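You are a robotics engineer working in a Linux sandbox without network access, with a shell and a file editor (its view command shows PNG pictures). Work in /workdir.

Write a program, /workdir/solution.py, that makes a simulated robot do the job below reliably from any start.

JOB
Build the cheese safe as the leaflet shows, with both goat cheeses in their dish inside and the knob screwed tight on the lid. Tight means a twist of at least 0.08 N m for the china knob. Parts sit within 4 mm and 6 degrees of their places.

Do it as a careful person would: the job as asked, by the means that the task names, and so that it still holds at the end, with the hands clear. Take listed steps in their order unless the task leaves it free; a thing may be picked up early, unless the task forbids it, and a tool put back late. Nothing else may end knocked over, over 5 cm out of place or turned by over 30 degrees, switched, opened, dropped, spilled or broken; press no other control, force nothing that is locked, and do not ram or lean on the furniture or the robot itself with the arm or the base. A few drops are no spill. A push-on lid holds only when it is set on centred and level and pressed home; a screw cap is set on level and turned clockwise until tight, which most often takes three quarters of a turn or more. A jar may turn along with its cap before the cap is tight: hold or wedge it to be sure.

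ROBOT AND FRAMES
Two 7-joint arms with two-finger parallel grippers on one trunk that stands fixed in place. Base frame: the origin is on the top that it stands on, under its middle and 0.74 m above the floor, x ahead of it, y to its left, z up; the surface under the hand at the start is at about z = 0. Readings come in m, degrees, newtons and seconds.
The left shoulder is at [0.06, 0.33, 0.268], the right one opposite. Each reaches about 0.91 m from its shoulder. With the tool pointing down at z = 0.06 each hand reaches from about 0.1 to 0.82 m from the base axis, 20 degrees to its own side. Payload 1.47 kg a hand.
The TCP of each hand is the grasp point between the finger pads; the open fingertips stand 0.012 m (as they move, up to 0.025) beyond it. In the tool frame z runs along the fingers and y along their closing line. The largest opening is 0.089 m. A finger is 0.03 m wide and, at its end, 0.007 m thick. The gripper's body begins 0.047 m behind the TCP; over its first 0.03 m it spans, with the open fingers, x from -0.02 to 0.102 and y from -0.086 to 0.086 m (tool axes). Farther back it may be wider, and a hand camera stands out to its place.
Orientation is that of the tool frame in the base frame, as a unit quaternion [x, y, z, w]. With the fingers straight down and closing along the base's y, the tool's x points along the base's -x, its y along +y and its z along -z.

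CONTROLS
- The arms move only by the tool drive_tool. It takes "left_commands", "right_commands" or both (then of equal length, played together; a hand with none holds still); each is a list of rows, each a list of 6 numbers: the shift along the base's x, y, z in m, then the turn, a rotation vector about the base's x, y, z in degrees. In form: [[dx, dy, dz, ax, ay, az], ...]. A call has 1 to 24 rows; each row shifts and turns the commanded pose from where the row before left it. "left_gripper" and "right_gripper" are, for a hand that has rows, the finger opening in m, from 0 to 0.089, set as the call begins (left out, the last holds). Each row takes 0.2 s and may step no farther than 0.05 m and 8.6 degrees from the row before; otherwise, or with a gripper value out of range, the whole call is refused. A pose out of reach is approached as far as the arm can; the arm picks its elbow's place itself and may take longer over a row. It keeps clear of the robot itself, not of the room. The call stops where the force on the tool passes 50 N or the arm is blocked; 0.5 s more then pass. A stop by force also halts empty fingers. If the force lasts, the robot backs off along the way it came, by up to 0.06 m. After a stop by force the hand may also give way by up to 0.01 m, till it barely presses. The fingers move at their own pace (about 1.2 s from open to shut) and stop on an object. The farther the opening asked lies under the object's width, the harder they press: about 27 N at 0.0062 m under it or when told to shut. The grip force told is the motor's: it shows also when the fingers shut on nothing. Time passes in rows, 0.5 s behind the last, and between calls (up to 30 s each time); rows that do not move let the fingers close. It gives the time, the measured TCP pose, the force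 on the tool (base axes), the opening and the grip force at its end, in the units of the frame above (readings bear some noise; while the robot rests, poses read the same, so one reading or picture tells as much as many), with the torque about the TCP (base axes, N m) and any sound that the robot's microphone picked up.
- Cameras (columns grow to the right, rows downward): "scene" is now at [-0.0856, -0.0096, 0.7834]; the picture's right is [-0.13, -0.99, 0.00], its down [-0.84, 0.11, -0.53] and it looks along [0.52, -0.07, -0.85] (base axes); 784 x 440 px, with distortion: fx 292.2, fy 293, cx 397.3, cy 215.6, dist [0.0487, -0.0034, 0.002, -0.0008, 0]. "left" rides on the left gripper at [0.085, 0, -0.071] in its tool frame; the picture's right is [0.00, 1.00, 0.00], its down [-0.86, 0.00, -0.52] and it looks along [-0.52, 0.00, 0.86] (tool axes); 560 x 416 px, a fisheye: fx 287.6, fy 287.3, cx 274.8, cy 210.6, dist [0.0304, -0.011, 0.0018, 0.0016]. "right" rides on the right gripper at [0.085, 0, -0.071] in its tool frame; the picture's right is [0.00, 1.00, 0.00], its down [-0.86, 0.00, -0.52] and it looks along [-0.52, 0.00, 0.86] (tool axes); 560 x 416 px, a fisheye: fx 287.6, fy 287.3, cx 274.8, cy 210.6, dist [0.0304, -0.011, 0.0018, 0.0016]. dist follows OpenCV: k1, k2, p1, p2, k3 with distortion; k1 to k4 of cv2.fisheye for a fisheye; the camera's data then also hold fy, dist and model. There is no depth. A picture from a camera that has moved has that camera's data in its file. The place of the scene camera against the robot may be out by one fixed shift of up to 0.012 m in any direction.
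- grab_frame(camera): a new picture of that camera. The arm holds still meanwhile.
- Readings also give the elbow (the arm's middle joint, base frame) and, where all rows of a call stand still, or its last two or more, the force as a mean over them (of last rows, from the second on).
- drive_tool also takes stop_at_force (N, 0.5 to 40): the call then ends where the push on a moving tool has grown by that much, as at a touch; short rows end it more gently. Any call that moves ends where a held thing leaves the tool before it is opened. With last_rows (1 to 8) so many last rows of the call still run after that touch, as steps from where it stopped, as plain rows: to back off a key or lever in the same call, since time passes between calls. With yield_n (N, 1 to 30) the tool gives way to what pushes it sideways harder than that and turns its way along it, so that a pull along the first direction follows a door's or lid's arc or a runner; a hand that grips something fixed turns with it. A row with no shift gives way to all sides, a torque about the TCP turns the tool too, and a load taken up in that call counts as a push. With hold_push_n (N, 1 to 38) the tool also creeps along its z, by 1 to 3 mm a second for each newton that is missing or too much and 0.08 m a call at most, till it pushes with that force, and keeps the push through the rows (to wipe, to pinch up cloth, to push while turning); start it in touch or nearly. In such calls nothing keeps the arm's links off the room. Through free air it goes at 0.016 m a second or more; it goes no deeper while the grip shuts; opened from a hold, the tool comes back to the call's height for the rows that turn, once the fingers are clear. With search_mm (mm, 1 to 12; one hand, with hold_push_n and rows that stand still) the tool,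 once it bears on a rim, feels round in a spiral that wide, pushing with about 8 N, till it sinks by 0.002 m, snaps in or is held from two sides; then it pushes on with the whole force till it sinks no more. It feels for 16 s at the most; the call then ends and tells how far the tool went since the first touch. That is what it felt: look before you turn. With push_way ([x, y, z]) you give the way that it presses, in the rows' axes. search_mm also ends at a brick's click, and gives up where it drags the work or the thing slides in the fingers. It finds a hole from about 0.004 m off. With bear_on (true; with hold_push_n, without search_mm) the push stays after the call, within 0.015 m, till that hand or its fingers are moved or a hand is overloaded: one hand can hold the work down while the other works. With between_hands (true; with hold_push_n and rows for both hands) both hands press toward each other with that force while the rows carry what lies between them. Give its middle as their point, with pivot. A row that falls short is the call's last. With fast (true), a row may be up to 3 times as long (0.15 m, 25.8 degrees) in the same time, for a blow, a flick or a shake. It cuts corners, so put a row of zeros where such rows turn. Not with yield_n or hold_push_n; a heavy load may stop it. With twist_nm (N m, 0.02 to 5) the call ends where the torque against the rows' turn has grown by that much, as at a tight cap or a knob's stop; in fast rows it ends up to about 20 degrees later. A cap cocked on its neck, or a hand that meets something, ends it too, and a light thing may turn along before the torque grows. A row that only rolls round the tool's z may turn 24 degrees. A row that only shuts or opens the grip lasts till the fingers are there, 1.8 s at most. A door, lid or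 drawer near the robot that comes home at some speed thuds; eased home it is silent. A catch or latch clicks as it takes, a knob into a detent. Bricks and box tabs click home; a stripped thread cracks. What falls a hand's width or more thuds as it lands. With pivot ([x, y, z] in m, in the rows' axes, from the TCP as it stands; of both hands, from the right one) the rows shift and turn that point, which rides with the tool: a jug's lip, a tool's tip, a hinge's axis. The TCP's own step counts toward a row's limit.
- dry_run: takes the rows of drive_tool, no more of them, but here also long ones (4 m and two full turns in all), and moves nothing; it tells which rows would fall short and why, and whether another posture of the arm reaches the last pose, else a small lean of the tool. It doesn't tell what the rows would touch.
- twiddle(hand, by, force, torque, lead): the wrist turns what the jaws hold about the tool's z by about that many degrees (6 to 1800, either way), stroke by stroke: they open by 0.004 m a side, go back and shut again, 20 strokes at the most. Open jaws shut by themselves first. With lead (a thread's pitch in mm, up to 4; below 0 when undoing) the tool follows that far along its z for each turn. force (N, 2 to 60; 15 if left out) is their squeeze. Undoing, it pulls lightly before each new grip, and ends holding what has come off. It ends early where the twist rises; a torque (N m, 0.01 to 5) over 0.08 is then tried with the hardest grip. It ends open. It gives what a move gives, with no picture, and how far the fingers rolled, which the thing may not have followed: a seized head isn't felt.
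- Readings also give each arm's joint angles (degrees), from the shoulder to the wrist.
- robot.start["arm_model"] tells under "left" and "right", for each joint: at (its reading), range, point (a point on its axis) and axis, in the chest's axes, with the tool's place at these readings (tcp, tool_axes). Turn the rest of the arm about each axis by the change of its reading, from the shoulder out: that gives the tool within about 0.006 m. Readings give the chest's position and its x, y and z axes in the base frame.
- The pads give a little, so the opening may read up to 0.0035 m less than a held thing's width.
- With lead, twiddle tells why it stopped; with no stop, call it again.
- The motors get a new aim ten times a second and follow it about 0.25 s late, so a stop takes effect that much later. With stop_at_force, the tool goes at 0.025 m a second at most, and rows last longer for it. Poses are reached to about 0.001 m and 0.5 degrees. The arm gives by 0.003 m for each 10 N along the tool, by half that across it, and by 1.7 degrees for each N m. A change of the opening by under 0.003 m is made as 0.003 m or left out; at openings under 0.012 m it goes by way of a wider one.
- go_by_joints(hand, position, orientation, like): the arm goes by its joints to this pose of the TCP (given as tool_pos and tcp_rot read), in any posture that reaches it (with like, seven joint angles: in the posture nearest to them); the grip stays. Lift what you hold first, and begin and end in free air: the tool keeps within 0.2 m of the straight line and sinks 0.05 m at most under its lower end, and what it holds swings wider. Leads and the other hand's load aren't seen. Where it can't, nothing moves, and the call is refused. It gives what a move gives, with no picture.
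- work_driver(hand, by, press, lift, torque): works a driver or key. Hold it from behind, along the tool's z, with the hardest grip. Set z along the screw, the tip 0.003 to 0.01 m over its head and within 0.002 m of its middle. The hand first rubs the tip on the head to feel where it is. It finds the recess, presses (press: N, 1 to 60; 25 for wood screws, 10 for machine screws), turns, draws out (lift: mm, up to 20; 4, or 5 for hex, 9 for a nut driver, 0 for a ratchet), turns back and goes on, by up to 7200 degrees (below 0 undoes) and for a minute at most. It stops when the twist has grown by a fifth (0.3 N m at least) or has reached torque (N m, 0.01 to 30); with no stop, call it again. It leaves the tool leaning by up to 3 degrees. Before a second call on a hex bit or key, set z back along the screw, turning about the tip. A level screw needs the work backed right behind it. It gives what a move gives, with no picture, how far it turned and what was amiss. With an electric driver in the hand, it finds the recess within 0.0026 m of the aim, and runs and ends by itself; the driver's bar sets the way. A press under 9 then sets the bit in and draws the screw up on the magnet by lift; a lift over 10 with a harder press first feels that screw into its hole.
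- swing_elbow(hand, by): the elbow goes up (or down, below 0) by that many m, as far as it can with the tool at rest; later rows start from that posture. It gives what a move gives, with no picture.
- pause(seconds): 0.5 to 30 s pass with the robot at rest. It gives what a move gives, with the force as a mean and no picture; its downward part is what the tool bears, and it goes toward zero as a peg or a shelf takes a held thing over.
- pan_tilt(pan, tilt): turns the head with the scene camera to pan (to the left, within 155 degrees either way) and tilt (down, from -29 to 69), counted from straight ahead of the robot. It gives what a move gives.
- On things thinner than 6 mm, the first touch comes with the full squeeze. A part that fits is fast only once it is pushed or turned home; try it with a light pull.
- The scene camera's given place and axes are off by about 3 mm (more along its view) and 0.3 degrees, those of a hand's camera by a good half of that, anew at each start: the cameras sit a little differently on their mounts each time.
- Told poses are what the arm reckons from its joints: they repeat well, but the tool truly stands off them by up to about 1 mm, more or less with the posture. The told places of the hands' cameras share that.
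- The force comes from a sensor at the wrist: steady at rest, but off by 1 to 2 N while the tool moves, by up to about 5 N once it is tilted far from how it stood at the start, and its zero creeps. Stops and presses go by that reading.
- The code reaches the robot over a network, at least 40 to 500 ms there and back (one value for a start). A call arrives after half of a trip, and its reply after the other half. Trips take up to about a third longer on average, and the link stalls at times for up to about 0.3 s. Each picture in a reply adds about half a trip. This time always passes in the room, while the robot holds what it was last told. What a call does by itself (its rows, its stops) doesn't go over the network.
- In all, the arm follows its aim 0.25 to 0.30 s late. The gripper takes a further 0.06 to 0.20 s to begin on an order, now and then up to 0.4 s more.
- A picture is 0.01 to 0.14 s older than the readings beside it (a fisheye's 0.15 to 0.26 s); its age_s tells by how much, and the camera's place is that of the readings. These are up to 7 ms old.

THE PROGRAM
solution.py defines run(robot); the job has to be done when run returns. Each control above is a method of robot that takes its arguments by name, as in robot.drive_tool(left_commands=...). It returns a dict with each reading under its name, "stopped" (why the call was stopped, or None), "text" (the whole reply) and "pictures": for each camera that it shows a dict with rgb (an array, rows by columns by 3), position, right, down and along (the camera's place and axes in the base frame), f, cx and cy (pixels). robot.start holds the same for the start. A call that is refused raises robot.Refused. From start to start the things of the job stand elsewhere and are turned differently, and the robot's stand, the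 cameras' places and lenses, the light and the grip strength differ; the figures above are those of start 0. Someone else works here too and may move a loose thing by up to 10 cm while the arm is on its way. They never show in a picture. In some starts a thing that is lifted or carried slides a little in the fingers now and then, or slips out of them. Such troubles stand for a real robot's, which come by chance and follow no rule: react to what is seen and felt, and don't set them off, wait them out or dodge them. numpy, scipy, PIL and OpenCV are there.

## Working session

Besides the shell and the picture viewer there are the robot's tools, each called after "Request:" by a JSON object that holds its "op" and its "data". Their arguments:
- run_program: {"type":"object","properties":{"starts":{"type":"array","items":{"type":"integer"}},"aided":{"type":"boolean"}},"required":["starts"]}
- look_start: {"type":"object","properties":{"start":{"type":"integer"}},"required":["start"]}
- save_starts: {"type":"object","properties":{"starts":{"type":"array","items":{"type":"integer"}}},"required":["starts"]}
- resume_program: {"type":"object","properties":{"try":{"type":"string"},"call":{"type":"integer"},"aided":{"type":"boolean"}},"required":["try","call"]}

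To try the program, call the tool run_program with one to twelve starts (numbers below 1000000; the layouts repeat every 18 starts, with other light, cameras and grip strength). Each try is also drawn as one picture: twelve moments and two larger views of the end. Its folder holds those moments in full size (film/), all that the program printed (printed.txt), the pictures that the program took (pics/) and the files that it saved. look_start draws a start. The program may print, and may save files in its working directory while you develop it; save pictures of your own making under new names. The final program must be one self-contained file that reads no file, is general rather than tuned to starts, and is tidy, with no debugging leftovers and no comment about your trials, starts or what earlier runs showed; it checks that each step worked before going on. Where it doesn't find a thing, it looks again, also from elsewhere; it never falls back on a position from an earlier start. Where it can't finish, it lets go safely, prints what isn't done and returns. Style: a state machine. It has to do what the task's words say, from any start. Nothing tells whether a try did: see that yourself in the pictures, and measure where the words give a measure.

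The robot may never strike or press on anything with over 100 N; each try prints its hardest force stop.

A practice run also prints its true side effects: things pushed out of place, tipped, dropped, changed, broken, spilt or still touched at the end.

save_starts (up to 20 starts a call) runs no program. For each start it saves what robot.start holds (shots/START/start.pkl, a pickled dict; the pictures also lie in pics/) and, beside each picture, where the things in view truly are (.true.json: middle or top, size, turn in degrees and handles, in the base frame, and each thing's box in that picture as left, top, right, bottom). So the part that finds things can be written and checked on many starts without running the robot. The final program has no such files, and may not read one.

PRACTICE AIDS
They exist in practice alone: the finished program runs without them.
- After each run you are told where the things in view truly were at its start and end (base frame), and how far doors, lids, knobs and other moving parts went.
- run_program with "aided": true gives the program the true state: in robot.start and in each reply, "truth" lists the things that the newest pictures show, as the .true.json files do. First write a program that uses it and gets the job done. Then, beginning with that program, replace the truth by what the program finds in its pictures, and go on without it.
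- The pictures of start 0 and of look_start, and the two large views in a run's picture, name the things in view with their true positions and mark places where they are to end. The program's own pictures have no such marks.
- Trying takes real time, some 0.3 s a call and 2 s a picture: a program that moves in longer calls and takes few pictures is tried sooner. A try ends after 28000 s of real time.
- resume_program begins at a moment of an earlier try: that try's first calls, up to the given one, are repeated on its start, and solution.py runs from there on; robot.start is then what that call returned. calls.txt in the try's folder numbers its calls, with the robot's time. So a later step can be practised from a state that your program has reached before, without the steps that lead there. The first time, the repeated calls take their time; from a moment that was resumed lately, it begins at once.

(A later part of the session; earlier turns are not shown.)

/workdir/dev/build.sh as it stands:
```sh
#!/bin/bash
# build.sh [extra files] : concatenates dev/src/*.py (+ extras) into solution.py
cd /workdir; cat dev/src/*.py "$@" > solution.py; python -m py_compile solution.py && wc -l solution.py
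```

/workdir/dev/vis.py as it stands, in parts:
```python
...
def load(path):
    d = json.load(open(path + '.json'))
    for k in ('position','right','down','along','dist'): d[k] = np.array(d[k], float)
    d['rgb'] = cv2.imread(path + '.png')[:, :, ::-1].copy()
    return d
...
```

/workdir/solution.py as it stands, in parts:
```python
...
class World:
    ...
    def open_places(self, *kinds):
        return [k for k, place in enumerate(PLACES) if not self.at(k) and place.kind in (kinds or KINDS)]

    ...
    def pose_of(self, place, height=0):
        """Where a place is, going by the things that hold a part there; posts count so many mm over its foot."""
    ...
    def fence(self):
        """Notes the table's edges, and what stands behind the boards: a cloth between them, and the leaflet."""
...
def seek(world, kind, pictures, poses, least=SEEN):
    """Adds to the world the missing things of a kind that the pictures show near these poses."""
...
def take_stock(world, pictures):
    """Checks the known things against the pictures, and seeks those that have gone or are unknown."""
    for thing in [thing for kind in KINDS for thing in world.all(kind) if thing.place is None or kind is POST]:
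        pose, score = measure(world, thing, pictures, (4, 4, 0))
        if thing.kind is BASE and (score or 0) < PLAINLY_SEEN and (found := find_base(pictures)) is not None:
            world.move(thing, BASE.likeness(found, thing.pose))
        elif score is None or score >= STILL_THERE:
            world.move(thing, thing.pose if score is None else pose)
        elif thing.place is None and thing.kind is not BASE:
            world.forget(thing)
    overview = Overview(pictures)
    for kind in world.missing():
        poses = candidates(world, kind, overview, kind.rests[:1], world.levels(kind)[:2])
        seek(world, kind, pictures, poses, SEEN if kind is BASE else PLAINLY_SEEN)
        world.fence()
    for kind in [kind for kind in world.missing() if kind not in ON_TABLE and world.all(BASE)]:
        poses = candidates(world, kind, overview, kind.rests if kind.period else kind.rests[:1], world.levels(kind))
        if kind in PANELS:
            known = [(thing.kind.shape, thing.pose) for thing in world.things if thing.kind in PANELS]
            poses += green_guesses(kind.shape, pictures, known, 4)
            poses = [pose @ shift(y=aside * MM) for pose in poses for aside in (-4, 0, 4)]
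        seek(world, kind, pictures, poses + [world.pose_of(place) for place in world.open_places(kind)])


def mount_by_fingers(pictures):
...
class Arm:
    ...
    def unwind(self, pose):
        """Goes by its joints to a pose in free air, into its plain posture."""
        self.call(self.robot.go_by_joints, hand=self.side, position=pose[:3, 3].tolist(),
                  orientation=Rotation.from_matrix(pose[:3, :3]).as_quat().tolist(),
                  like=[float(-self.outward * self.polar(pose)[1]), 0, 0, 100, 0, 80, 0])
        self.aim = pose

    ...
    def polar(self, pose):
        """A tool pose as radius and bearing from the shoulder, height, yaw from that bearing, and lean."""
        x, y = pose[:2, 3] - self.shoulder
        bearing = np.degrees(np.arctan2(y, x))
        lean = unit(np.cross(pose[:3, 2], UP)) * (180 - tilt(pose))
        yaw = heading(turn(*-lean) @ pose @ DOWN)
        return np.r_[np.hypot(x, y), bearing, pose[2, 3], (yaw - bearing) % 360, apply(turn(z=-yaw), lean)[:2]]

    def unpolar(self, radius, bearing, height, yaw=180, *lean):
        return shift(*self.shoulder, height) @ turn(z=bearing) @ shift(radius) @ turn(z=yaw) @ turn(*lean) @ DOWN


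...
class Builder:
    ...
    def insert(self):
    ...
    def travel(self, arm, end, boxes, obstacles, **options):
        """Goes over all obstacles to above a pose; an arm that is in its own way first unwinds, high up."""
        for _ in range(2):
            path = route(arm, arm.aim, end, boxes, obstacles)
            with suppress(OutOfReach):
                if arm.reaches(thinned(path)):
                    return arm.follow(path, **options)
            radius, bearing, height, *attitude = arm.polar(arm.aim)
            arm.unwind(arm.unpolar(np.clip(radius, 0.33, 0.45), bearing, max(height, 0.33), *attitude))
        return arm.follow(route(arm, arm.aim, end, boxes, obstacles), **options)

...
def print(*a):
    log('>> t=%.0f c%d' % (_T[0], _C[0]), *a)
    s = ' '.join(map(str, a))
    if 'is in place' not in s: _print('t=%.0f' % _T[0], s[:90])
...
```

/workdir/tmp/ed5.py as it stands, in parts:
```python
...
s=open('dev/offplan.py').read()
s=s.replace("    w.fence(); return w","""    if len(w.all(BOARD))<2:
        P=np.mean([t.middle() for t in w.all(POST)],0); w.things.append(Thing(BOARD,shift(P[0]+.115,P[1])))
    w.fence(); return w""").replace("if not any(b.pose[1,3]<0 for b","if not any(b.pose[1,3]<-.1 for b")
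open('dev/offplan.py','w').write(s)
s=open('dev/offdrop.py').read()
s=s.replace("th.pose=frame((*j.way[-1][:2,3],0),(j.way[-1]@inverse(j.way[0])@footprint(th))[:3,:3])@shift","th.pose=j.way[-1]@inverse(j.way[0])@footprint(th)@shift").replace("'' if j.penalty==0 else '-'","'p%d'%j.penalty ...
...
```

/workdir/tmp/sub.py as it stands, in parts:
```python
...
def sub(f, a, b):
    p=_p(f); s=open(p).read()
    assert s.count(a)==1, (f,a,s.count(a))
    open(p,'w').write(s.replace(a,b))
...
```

```bash
cd /workdir; head -5 runs/044_start122/log.txt | cut -c1-400; echo; grep -n -B6 -A3 "GRASP: stopped\|did not get" runs/044_start120/log.txt | cut -c1-300; echo; grep -h "knob sunk" runs/044_*/log.txt; grep -c "feel r[123]" runs/044_*/log.txt; grep -h "^CAL" runs/044_*/log.txt
```

```text
   unreachable left 10 [420.  68. 350. 180.   0.   0.] hort: row 4, 5, 6, 7, 8, 9, 10 (row 4: the arm would meet the robot's body; short by 0.023 m and 1
   unwind left [409.4  -0.9 340.    0.9   0.    0. ]
   unreachable left 10 [420.  68. 350. 180.   0.   0.] hort: row 4, 5, 6, 7, 8, 9, 10 (row 4: the arm would meet the robot's body; short by 0.023 m and 1
   unwind left [409.4  -0.9 340.    0.9   0.    0. ]
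   ! 12.7  ['left hand out of reach, approached as far as the arm can: row 14 (row 14: joint 7 at its end (1 is at the shoulder); short by 0.011 m and 6.0 degrees)'] [461.4 462.5 343. ]

5-   see dish #19 0.72 0.71 [ 0.6 -0.3  0.2  0.   0.  -0.1] tilt 0.0
6-   see dish #19 0.71 0.71 [ 0.  -0.   0.1  0.   0.   0. ] tilt 0.0
7-   see dish #20 0.63 0.63 [-0.5 -0.   0.2 -0.   0.   0. ] tilt 0.0
8-   see dish #21 0.59 0.59 [-0.1  0.   0.2 -0.   0.  -0. ] tilt 0.0
9-   grip 50.0 -> w 55.9 F 27.5
10-   ! 246.6 stopped in row 5 (right hand): the held thing left the tool; the commanded  [] [ 254.8 -297.1   84. ]
11:>> t=247 c114 GRASP: stopped in row 5 (right hand): the held thing left the tool; the commanded pose is now the measured one
12-SURVEY t=341 c172 #33 board [345 246   5] t0 s78; board [ 339 -301    5] t0 s65; base [318 -19  13] t0 s62; lid [ 418 -301   36] t0 s75; long  [359 302  57] t0 s61; long  [458 306  57] t0 s57; short [414 174  57] t0 s57; short [309 170  57] t0 s56; post [230 272  68] t0 s66; post [234 152  67] t0
13-JOB t=372 c181 right dish [ 254.  -297.5   18. ] tilt 0  way 1 open 74 pen 0.0 pick [196.7   9.5  38.6 160.8   0.    0. ] -> place 0 [317.9 -18.7  21. ] tilt 0 put [404.3  50.4  49.6 147.6   0.    0. ]
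14-   see dish #34 0.75 0.75 [ 0.1 -0.2  0.2  0.   0.  -0. ] tilt 0.0
--
85-JOB t=804 c410 right post [229.7 271.7  67.5] tilt 0  way 1 open 38 pen 1.0 pick [613.5  73.9 116.5 197.9   0.   15. ] -> place 3 [263.  -95.7   5.8] tilt 0 put [303.8  47.1 112.3 240.5  -0.   15. ]
86-   unreachable right 10 [613.5  73.9 203.  197.9   0.   15. ] short: row 10 (row 10: the arm would meet the other arm; short by 0.011 m and 1.0 degrees; no clea
87-   unwind right [450.   51.  330.  147.3  -0.3  -0.7]
88-   unreachable right 10 [613.5  73.9 203.  197.9   0.   15. ] short: row 10 (row 10: the arm would meet the other arm; short by 0.011 m and 1.0 degrees; no clea
89-   unwind right [450.   51.  330.  147.3  -0.3  -0.7]
90-   ! 815.5  ['right hand out of reach, approached as far as the arm can: row 17 (row 17: the arm would meet the other arm; short by 0.011 m and 1.0 degrees)'] [240.7 260.3 202.5]
91:>> t=816 c415 APPROACH: the right hand did not get where it was sent
92-   grip 38.5 -> w 38.5 F 0.0
93-   unreachable right 1 [617.3  73.  222.5 197.7   0.   14.9] short: row 1 (row 1: the arm would meet the other arm; short by 0.02 m and 0.0 degrees; no clear p
94-SURVEY t=915 c475 #80 board [345 246   5] t0 s78; board [ 339 -301    5] t0 s65; base [318 -19  13] t0 s62; lid [ 418 -301   36] t0 s75; long  [359 302  57] t0 s61; long  [459 306  57] t0 s57; short [414 174  57] t0 s57; short [309 170  57] t0 s56; post [230 272  68] t0 s66; post [226 331  67] t0

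   knob sunk 7.4 lid vs base [-0.   0.  -0.5  0.  -0.  -1.6]
   knob sunk 6.6 lid vs base [ 0.3 -1.8 -0.8  0.  -0.  -1.9]
   knob sunk 7.7 lid vs base [-1.3  0.9 -0.9  0.  -0.  -1.8]
   knob sunk 7.7 lid vs base [ 0.8 -1.5  0.4  0.  -0.  -1.3]
   knob sunk 6.8 lid vs base [-0.2  0.8 -0.4  0.   0.  -0.3]
   knob sunk 6.9 lid vs base [-0.9 -0.4 -0.4  0.  -0.  -0.1]
   knob sunk 6.7 lid vs base [ 0.3 -1.2 -0.7  0.  -0.  -1.5]
   knob sunk 6.9 lid vs base [ 0.9 -0.8  0.2  0.  -0.  -2.1]
runs/044_start116/log.txt:0
runs/044_start118/log.txt:0
runs/044_start120/log.txt:0
runs/044_start121/log.txt:0
runs/044_start122/log.txt:0
runs/044_start127/log.txt:0
runs/044_start130/log.txt:0
runs/044_start131/log.txt:0
CAL right True [ 0.1  1.8 -2.2 -0.   0.3 -0.1] [-0.02, 0.28, -0.08]
CAL left True [ 0.3  0.6 -4.1 -0.1 -0.1  0.1] [-0.14, -0.09, 0.05]
CAL right True [-2.   0.3  0.6  0.  -0.  -0.2] [0.01, -0.01, -0.2]
CAL left True [-1.9 -0.6 -1.7 -0.  -0.   0. ] [-0.02, -0.01, 0.01]
CAL right True [-2.3 -2.1 -1.6 -0.   0.   0. ] [-0.04, 0.01, 0.02]
CAL left True [-0.7  0.7 -0.3 -0.1  0.1  0.1] [-0.15, 0.12, 0.06]
CAL right True [ 1.3  1.2 -1.6  0.   0.1 -0.2] [0.04, 0.09, -0.16]
CAL left True [-2.3  1.4 -1.8  0.   0.4 -0. ] [0.01, 0.42, -0.04]
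CAL right True [ 2.8 -2.5 -5.2 -0.3 -0.  -0.1] [-0.25, -0.03, -0.12]
CAL left True [ 0.2 -0.1 -4.9 -0.   0.2 -0.1] [-0.0, 0.23, -0.09]
CAL right True [ 2.4 -0.3 -2.  -0.2 -0.1 -0.1] [-0.19, -0.13, -0.06]
CAL left True [-2.1 -0.3  1.4 -0.   0.   0.1] [-0.01, 0.03, 0.11]
CAL right True [ 2.7 -0.1 -2.3 -0.1  0.3  0.1] [-0.1, 0.26, 0.06]
CAL left True [ 0.1  0.3 -3.6 -0.1  0.1 -0. ] [-0.14, 0.06, -0.02]
CAL right True [-0.  -0.  -1.5  0.1 -0.   0. ] [0.08, -0.02, 0.04]
CAL left True [ 0.5  1.6 -1.8  0.1  0.2 -0.2] [0.14, 0.24, -0.17]
```

View /workdir/runs/044_start118/film.png

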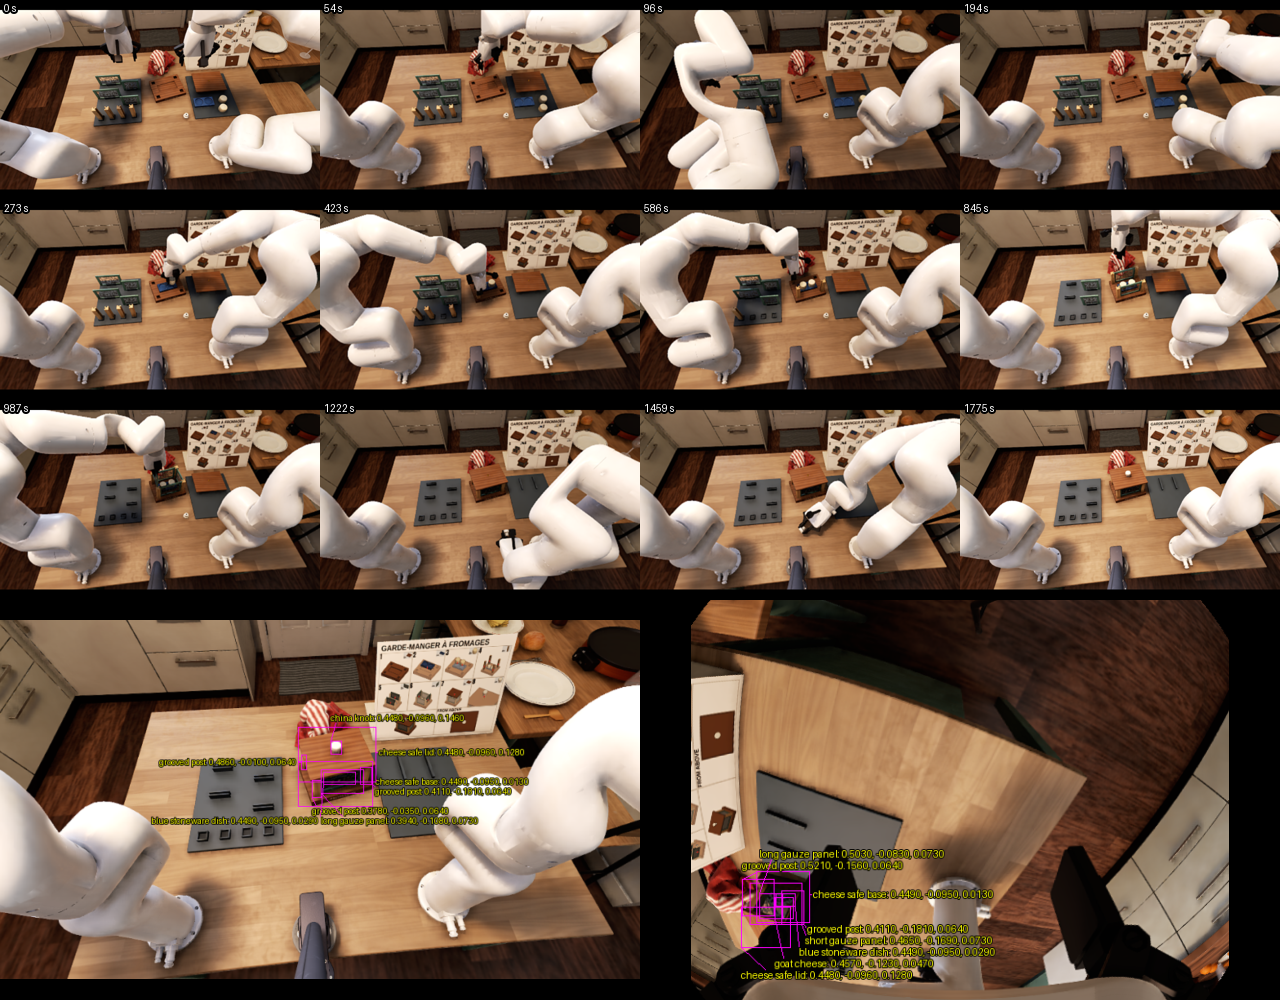

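```bash
cd /workdir; python3 - <<'E'
import sys; sys.path.insert(0,'tmp')
from sub import *
sub('h_','''            radius, bearing, height, *attitude = arm.polar(arm.aim)
            arm.unwind(arm.unpolar(np.clip(radius, 0.33, 0.45), bearing, max(height, 0.33), *attitude))
''','''            easy = np.clip(arm.polar(arm.aim), (0.33, -180, 0.33, 30, -90, -90), (0.45, 180, 1, 330, 90, 90))
            arm.unwind(arm.unpolar(*easy))
''')
sub('e_','''        seek(world, kind, pictures, poses + [world.pose_of(place) for place in world.open_places(kind)])
''','''        seek(world, kind, pictures, poses + [world.pose_of(place) for place in world.open_places(kind)])
        world.fence()
''')
E
dev/build.sh; python3 - <<'E'
import pickle,collections
for p in '01':
    D=pickle.load(open('/workdir/tmp/drops%s.pkl'%p,'rb')); print(len(D),collections.Counter(d[2] for d in D))
E
cp solution.py tmp/sol_frozen.py; head -12 dev/offplan.py | cut -c1-200
for p in 0 1; do nohup python3 dev/offdrop.py $p dish,cheese,post,panel,lid,knob > tmp/d$p.txt 2>&1 & done; sleep 2; sed -n 1,200p dev/src/c_vision.py
```

```text
2040 solution.py
314 Counter({'post': 72, 'long panel': 72, 'short panel': 72, 'cheese': 36, 'knob': 26, 'dish': 18, 'lid': 18})
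314 Counter({'post': 72, 'long panel': 72, 'short panel': 72, 'cheese': 38, 'knob': 24, 'dish': 18, 'lid': 18})
exec(open('dev/off.py').read())
# offline planning over the true layouts
def world_of(n):
    w=World()
    for t in truth(n):
        k=NAMES.get(t['name']) or (BOARD if 'board' in t['name'] else None)
        if k is None: continue
        R=turn(z=t['yaw']+(90 if k is BOARD else 0))
        if t['tilt']: R=turn(z={1:176,5:-91,8:-88,13:179,10:0}.get(n%18, -90 if t['tilt']>90 else 177))@turn(y=t['tilt'])
        c=np.array(t['centre']); 
        if k is BOARD: c[2]=.005
        if any(np.linalg.norm(o.middle()-c)<.01 for o in w.all(k)): continue
# ---------------------------------------------------------------- seeing

class Picture:
    """A hand camera's fisheye picture, with the tool's pose and the camera's mount on it."""

    def __init__(self, data, tool, mount, opening):
        self.rgb = np.asarray(data["rgb"], np.float32)
        self.logarithm = np.log(cv2.GaussianBlur(self.rgb, (0, 0), 0.7) + 25)
        self.focal, self.middle = np.array([data["f"], data["fy"]]), np.array([data["cx"], data["cy"]])
        self.lens = [*data["dist"][::-1], 1]
        rows, columns = np.indices(self.rgb.shape[:2])
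        inside = np.hypot(columns - self.middle[0], rows - self.middle[1]) < 1.04 * self.focal[0]
        inside &= rows - self.middle[1] < np.where(abs(columns - self.middle[0]) < 14, 0.645, 0.57) * self.focal[1]
        self.field = np.pad(np.uint8(inside[6:-6, 6:-6]), 6)
        self.tool, self.opening, self.pads = tool, opening, placed(tool, finger_boxes(opening)[::3], -0.3 * MM)
        self.set_mount(mount)

    def set_mount(self, mount):
        """Notes where the camera sits, and which part of its field the fingers leave clear."""
        self.mount, self.clear = mount, self.field.copy()
        self.set_pose(self.tool @ mount)
        for finger in placed(self.tool, finger_boxes(self.opening), 1.5 * MM):
            shadow = cv2.convexHull(self.project(corners([finger])).astype(np.int32))
            cv2.fillConvexPoly(self.clear, shadow, 0)

    def set_pose(self, pose):
        self.pose, self.eye = pose, pose[:3, 3]

    def from_pose(self, pose):
        other = copy.copy(self)
        other.set_pose(pose)
        return other

    def remounted(self, mount):
        other = copy.copy(self)
        other.set_mount(mount)
        return other

    def in_hand(self):
        """The picture for a look at what the fingers hold: that lies before them, not behind."""
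        other = copy.copy(self)
        other.clear = self.field
        return other

    def project(self, points):
        local = (points - self.eye) @ self.pose[:3, :3]
        radius = np.hypot(local[..., 0], local[..., 1]) + 1e-12
        angle = np.minimum(np.arctan2(radius, local[..., 2]), 1.5)
        bent = angle * np.polyval(self.lens, angle * angle)
        return local[..., :2] * (bent / radius)[..., None] * self.focal + self.middle

    def shows(self, pixels):
        return sample(self.clear, pixels, cv2.INTER_NEAREST) > 0

    def edges(self, shape, pose, blinds):
        """The shape's visible edge points and directions, in its own frame."""
        points, tangents = shape.outline(pose, self)
        if not len(points):
            return points, tangents
        world = apply(pose, points)
        seen = self.shows(self.project(world)[None])[0] & ~hidden(self.eye, world, blinds)
        return points[seen], tangents[seen]

    def across(self, pose, points, tangents):
        """Where edge points fall in the picture, and the direction across the edge there."""
        pixels = self.project(apply(pose, points))
        along = unit(self.project(apply(pose, points + tangents * MM)) - pixels)
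        return pixels, along[:, ::-1] * (1, -1)


def sample(image, pixels, interpolation=cv2.INTER_LINEAR):
    return cv2.remap(image, pixels.astype(np.float32), None, interpolation)


def trace(picture, shape, pose, blinds, reach):
    """Seeks each edge point within some pixels across its edge: points, pixels, normals, weights."""
    points, tangents = picture.edges(shape, pose, blinds)
    if not len(points):
        return points, np.zeros((0, 2)), np.zeros((0, 2)), np.zeros(0)
    pixels, normals = picture.across(pose, points, tangents)
    steps = np.arange(-reach - 1, reach + 1.1, 0.5)
    lines = pixels[:, None] + steps[:, None] * normals[:, None]
    along = (normals[:, ::-1] * (1, -1))[:, None]
    profile = sum(sample(picture.rgb, lines + k * along, cv2.INTER_CUBIC) for k in (-1, 0, 1)) / 3
    slope = np.linalg.norm(profile[:, 2:] - profile[:, :-2], axis=2)
    before, middle, after, steps = slope[:, :-2], slope[:, 1:-1], slope[:, 2:], steps[2:-2]
    merit = ((middle >= before) & (middle >= after)) * np.sqrt(middle) * np.exp(-0.5 * (steps / reach) ** 2)
    best = np.arange(len(points)), merit.argmax(1)
    bend = before[best] - 2 * middle[best] + after[best] - 1e-6
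    offsets = steps[best[1]] + 0.25 * np.clip((before[best] - after[best]) / bend, -1, 1)
    weights = (merit[best] > 0) * np.clip(middle[best] / 20, 0, 1) ** 2
    return points, pixels + offsets[:, None] * normals, normals, weights


def agreement(shape, pose, pictures, blinds=(), ways=None):
    """The share of the shape's visible edge that the pictures show at this pose; None if it is hidden.

    Half of it is for the edges that lie across one way (the worst of those given, else of the thing's
    axes), so that the ends of a thing count as much as its long sides.
    """
    scores, shares = [], []
    for picture in pictures:
        points, pixels, normals, weights = trace(picture, shape, pose, blinds, 3)
        points = apply(pose, points)
        meant = picture.project(points)
        scores += list(weights * np.exp(-(((meant - pixels) * normals).sum(1) / 0.8) ** 2))
        shares.append([(unit(picture.project(points + way * MM) - meant) * normals).sum(1) ** 2 + 1e-9
                       for way in ways or pose[:3, :3].T])
    if len(scores) < 25:
        return None
    return (np.mean(scores) + min(np.average(scores, weights=share) for share in np.hstack(shares))) / 2


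def fit(shape, pose, pictures, doubt, blinds=(), about=None, reaches=(5, 3, 2, 1.5), mount_doubt=()):
    """Moves a pose till the shape's edges lie on those in the pictures.

    The doubts (mm and degrees, in the thing's axes or those of about) say how far off the pose may be.
    With mount_doubt (in the tool's axes) the camera's mount is fitted too, and is given with the pose.
    """
    about = pose if about is None else about
    doubt, own = np.r_[doubt, mount_doubt] + 1e-4, inverse(about) @ pose
    change = np.zeros(len(doubt))

    def state(change):
        views = [p.from_pose(p.tool @ nudge(change[6:]) @ p.mount) if mount_doubt else p for p in pictures]
        return about @ nudge(change[:6]) @ own, views

    def misses(change, traces):
        now, views = state(change)
        return np.concatenate([((view.project(apply(now, points)) - pixels) * normals).sum(1)
                               for view, (points, pixels, normals, _) in zip(views, traces)])

    for reach in reaches:
        now, views = state(change)
        traces = [trace(view, shape, now, blinds, reach) for view in views]
        strength = np.concatenate([found[3] for found in traces])
        miss = misses(change, traces)
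        slopes = np.stack([misses(change + step, traces) - miss for step in 0.01 * np.eye(len(doubt))], 1) / 0.01
        step = np.zeros(len(doubt))
        for power in (0.5, 1, 1):
            weights = strength / (1 + ((miss + slopes @ step) / (0.25 * reach)) ** 2) ** power
            normal = slopes.T @ (slopes * weights[:, None]) + np.diag(doubt ** -2)
            step = -np.linalg.solve(normal, slopes.T @ (weights * miss) + change / doubt ** 2)
        change += step
    pose = state(change)[0]
    return (pose, nudge(change[6:]) @ pictures[0].mount) if mount_doubt else pose


def fit_edge_on(shape, pose, picture):
    """Moves a held panel in its own plane till its corners and joints lie on marks in the picture."""
    image, end = cv2.blur(picture.logarithm, (5, 1)), shape.hull[:, 0].max() / MM
    before, after = np.roll(image, 2, 0) - image, np.roll(image, -2, 0) - image
    steps = np.linalg.norm(cv2.Sobel(image, -1, 0, 1), axis=2)
    lines = 2 * (np.minimum(abs(before), abs(after)) * (before * after > 0)).sum(2)
    steps, lines = (marks / (maximum_filter1d(marks, 5, 0) + 0.25) for marks in (steps, lines))
    green = image @ np.float32([-1, 2, -1])
    green = cv2.blur(np.clip((green - np.median(green) - 0.06) / 0.12, 0, 1), (1, 5))
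    over, under = np.roll(green, 5, 0), np.roll(green, -5, 0)
    inner = 0.5 + 0.5 * np.minimum(over, under)
    maps = {"near end": steps * np.maximum(under - over, 0), "far end": steps * np.maximum(over - under, 0),
            "corner": 0.6 * maximum_filter1d(steps * inner, 5, 0), "joint": lines * inner}

    spots = [(side * along, 0, height) for along in (end, end - 13) for side in (-1, 1) for height in (0, 95)]
    spots, joints = apply(pose, np.array(spots) * MM), np.arange(8) >= 4
    seen = ~hidden(picture.eye, spots, placed(pose, shape.boxes, -0.05 * MM))
    rows = picture.project(spots[seen])[:, 1]
    x, z, pitch = np.meshgrid(np.arange(-6, 6.1, 0.25), np.arange(-8, 26, 0.5), np.arange(-12, 12.1, 0.25))
    cos, sin = np.cos(np.radians(pitch)), np.sin(np.radians(pitch))
    merit = -0.15 * np.sqrt(np.abs(x) / 2 + np.abs(z) / 5 + np.abs(pitch) / 2)
    for (a, b, c), row, joint in zip(apply(inverse(picture.tool), spots[seen]), rows, joints[seen]):
        name = "joint" if joint else "near end" if row == rows.min() else "far end" if row == rows.max() else "corner"
        local = np.stack([a * cos + c * sin + x * MM, np.full(x.shape, b), c * cos - a * sin + z * MM], -1)
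        pixels = picture.project(apply(picture.tool, local)).reshape(len(x), -1, 2)
        merit += sample(maps[name] * picture.clear, pixels).reshape(x.shape)
    best = np.unravel_index(merit.argmax(), merit.shape)
    return picture.tool @ nudge((x[best], 0, z[best], 0, pitch[best], 0)) @ inverse(picture.tool) @ pose


def fit_held(shape, pose, picture, roll):
    """Finds a held thing that may have slid or turned in the fingers; roll is the doubt about its turn."""
    pictures, fits = [picture.in_hand()], [(0.2, pose)]
    for slide in (0, -3, 3, 6, 9, 12, 15, 18, 21, 24, 27):
        guess = shift(z=-slide * MM) @ pose
        for doubt, reaches in (((0.1, 0.5, 1.5, 0, 0, 0), (5, 3)), ((1, 0.5, 1, 0.3, 1, roll), (5, 3, 2, 1.5))):
            guess = fit(shape, guess, pictures, doubt, picture.pads, picture.tool, reaches)
        score = agreement(shape, guess, pictures, picture.pads, [UP]) or 0
        fits.append((score - 0.02 * min(apart(pose, guess)[0] / MM, 3), guess))
    return max(fits, key=lambda entry: entry[0])[1]


def notches(pose, pictures, blinds):
    """For each side of a standing post, how unlike the plain middle of its top the spot of a groove looks."""
    spots = np.array([(x, y, 115) for x in (6.5, 8) for y in (-2, 0, 2)] + [(0, 0, 115)]) * MM
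    points = np.array([apply(pose @ turn(z=angle), spots) for angle in (0, 90, 180, 270)])
    contrasts = [np.zeros(4)]
    for picture in pictures:
        pixels = picture.project(points)
        if picture.shows(pixels).all() and not hidden(picture.eye, points.reshape(-1, 3), blinds).any():
            colours = sample(picture.logarithm, pixels)
            contrasts.append(np.tanh(2 * np.linalg.norm(colours[:, :-1] - colours[:, -1:], axis=2)).mean(1))
```

```bash
cd /workdir; sleep 560; wc -l tmp/d0.txt tmp/d1.txt; grep -h "FAIL" tmp/d0.txt tmp/d1.txt | cut -c1-150
```

```text
  134 tmp/d0.txt
  126 tmp/d1.txt
  260 total
0 L0 dish s30 z0-48 [ 351 -243] FAIL 1s
96 L4 short s4 z0-15 [412  11] FAIL 6s
159 L8 short s12 z9-42 [321 140] FAIL 6s
27 L1 short s6 z0-18 [379  86] FAIL 10s
119 L7 long  s17 z0-41 [316  52] shL0/0*t0 shL0/0*t0 FAIL 17s
162 L9 short s12 z9-36 [305 126] FAIL 9s
168 L9 short s5 z0-15 [ 388 -179] FAIL 23s
204 L11 short s12 z9-36 [405 219] FAIL 3s
```

```bash
cd /workdir; for i in $(seq 56); do pgrep -f offdrop >/dev/null || break; sleep 10; done; tail -qn1 tmp/d0.txt tmp/d1.txt; grep -h "FAIL" tmp/d0.txt tmp/d1.txt | cut -c1-150
```

```text
ok 176 of 184
ok 157 of 165
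0 L0 dish s30 z0-48 [ 351 -243] FAIL 1s
96 L4 short s4 z0-15 [412  11] FAIL 6s
159 L8 short s12 z9-42 [321 140] FAIL 6s
263 L14 long  s17 z0-40 [342 104] shL0/0*t0 shL0/0*t0 FAIL 16s
273 L14 short s0 z0-5 [463  87] FAIL 5s
304 L16 short s53 z0-111 [311  40] FAIL 5s
306 L16 short s0 z0-5 [461 -12] FAIL 6s
309 L16 short s41 z63-131 [301 -47] FAIL 4s
27 L1 short s6 z0-18 [379  86] FAIL 10s
119 L7 long  s17 z0-41 [316  52] shL0/0*t0 shL0/0*t0 FAIL 17s
162 L9 short s12 z9-36 [305 126] FAIL 9s
168 L9 short s5 z0-15 [ 388 -179] FAIL 23s
204 L11 short s12 z9-36 [405 219] FAIL 3s
266 L15 short s7 z9-33 [379  96] FAIL 7s
298 L17 long  s0 z0-5 [540 -14] shL0/0*t0 FAIL 8s
```

```bash
cd /workdir; dev/build.sh tmp/dbg.py tmp/drop.py
```

```text
2191 solution.py
```

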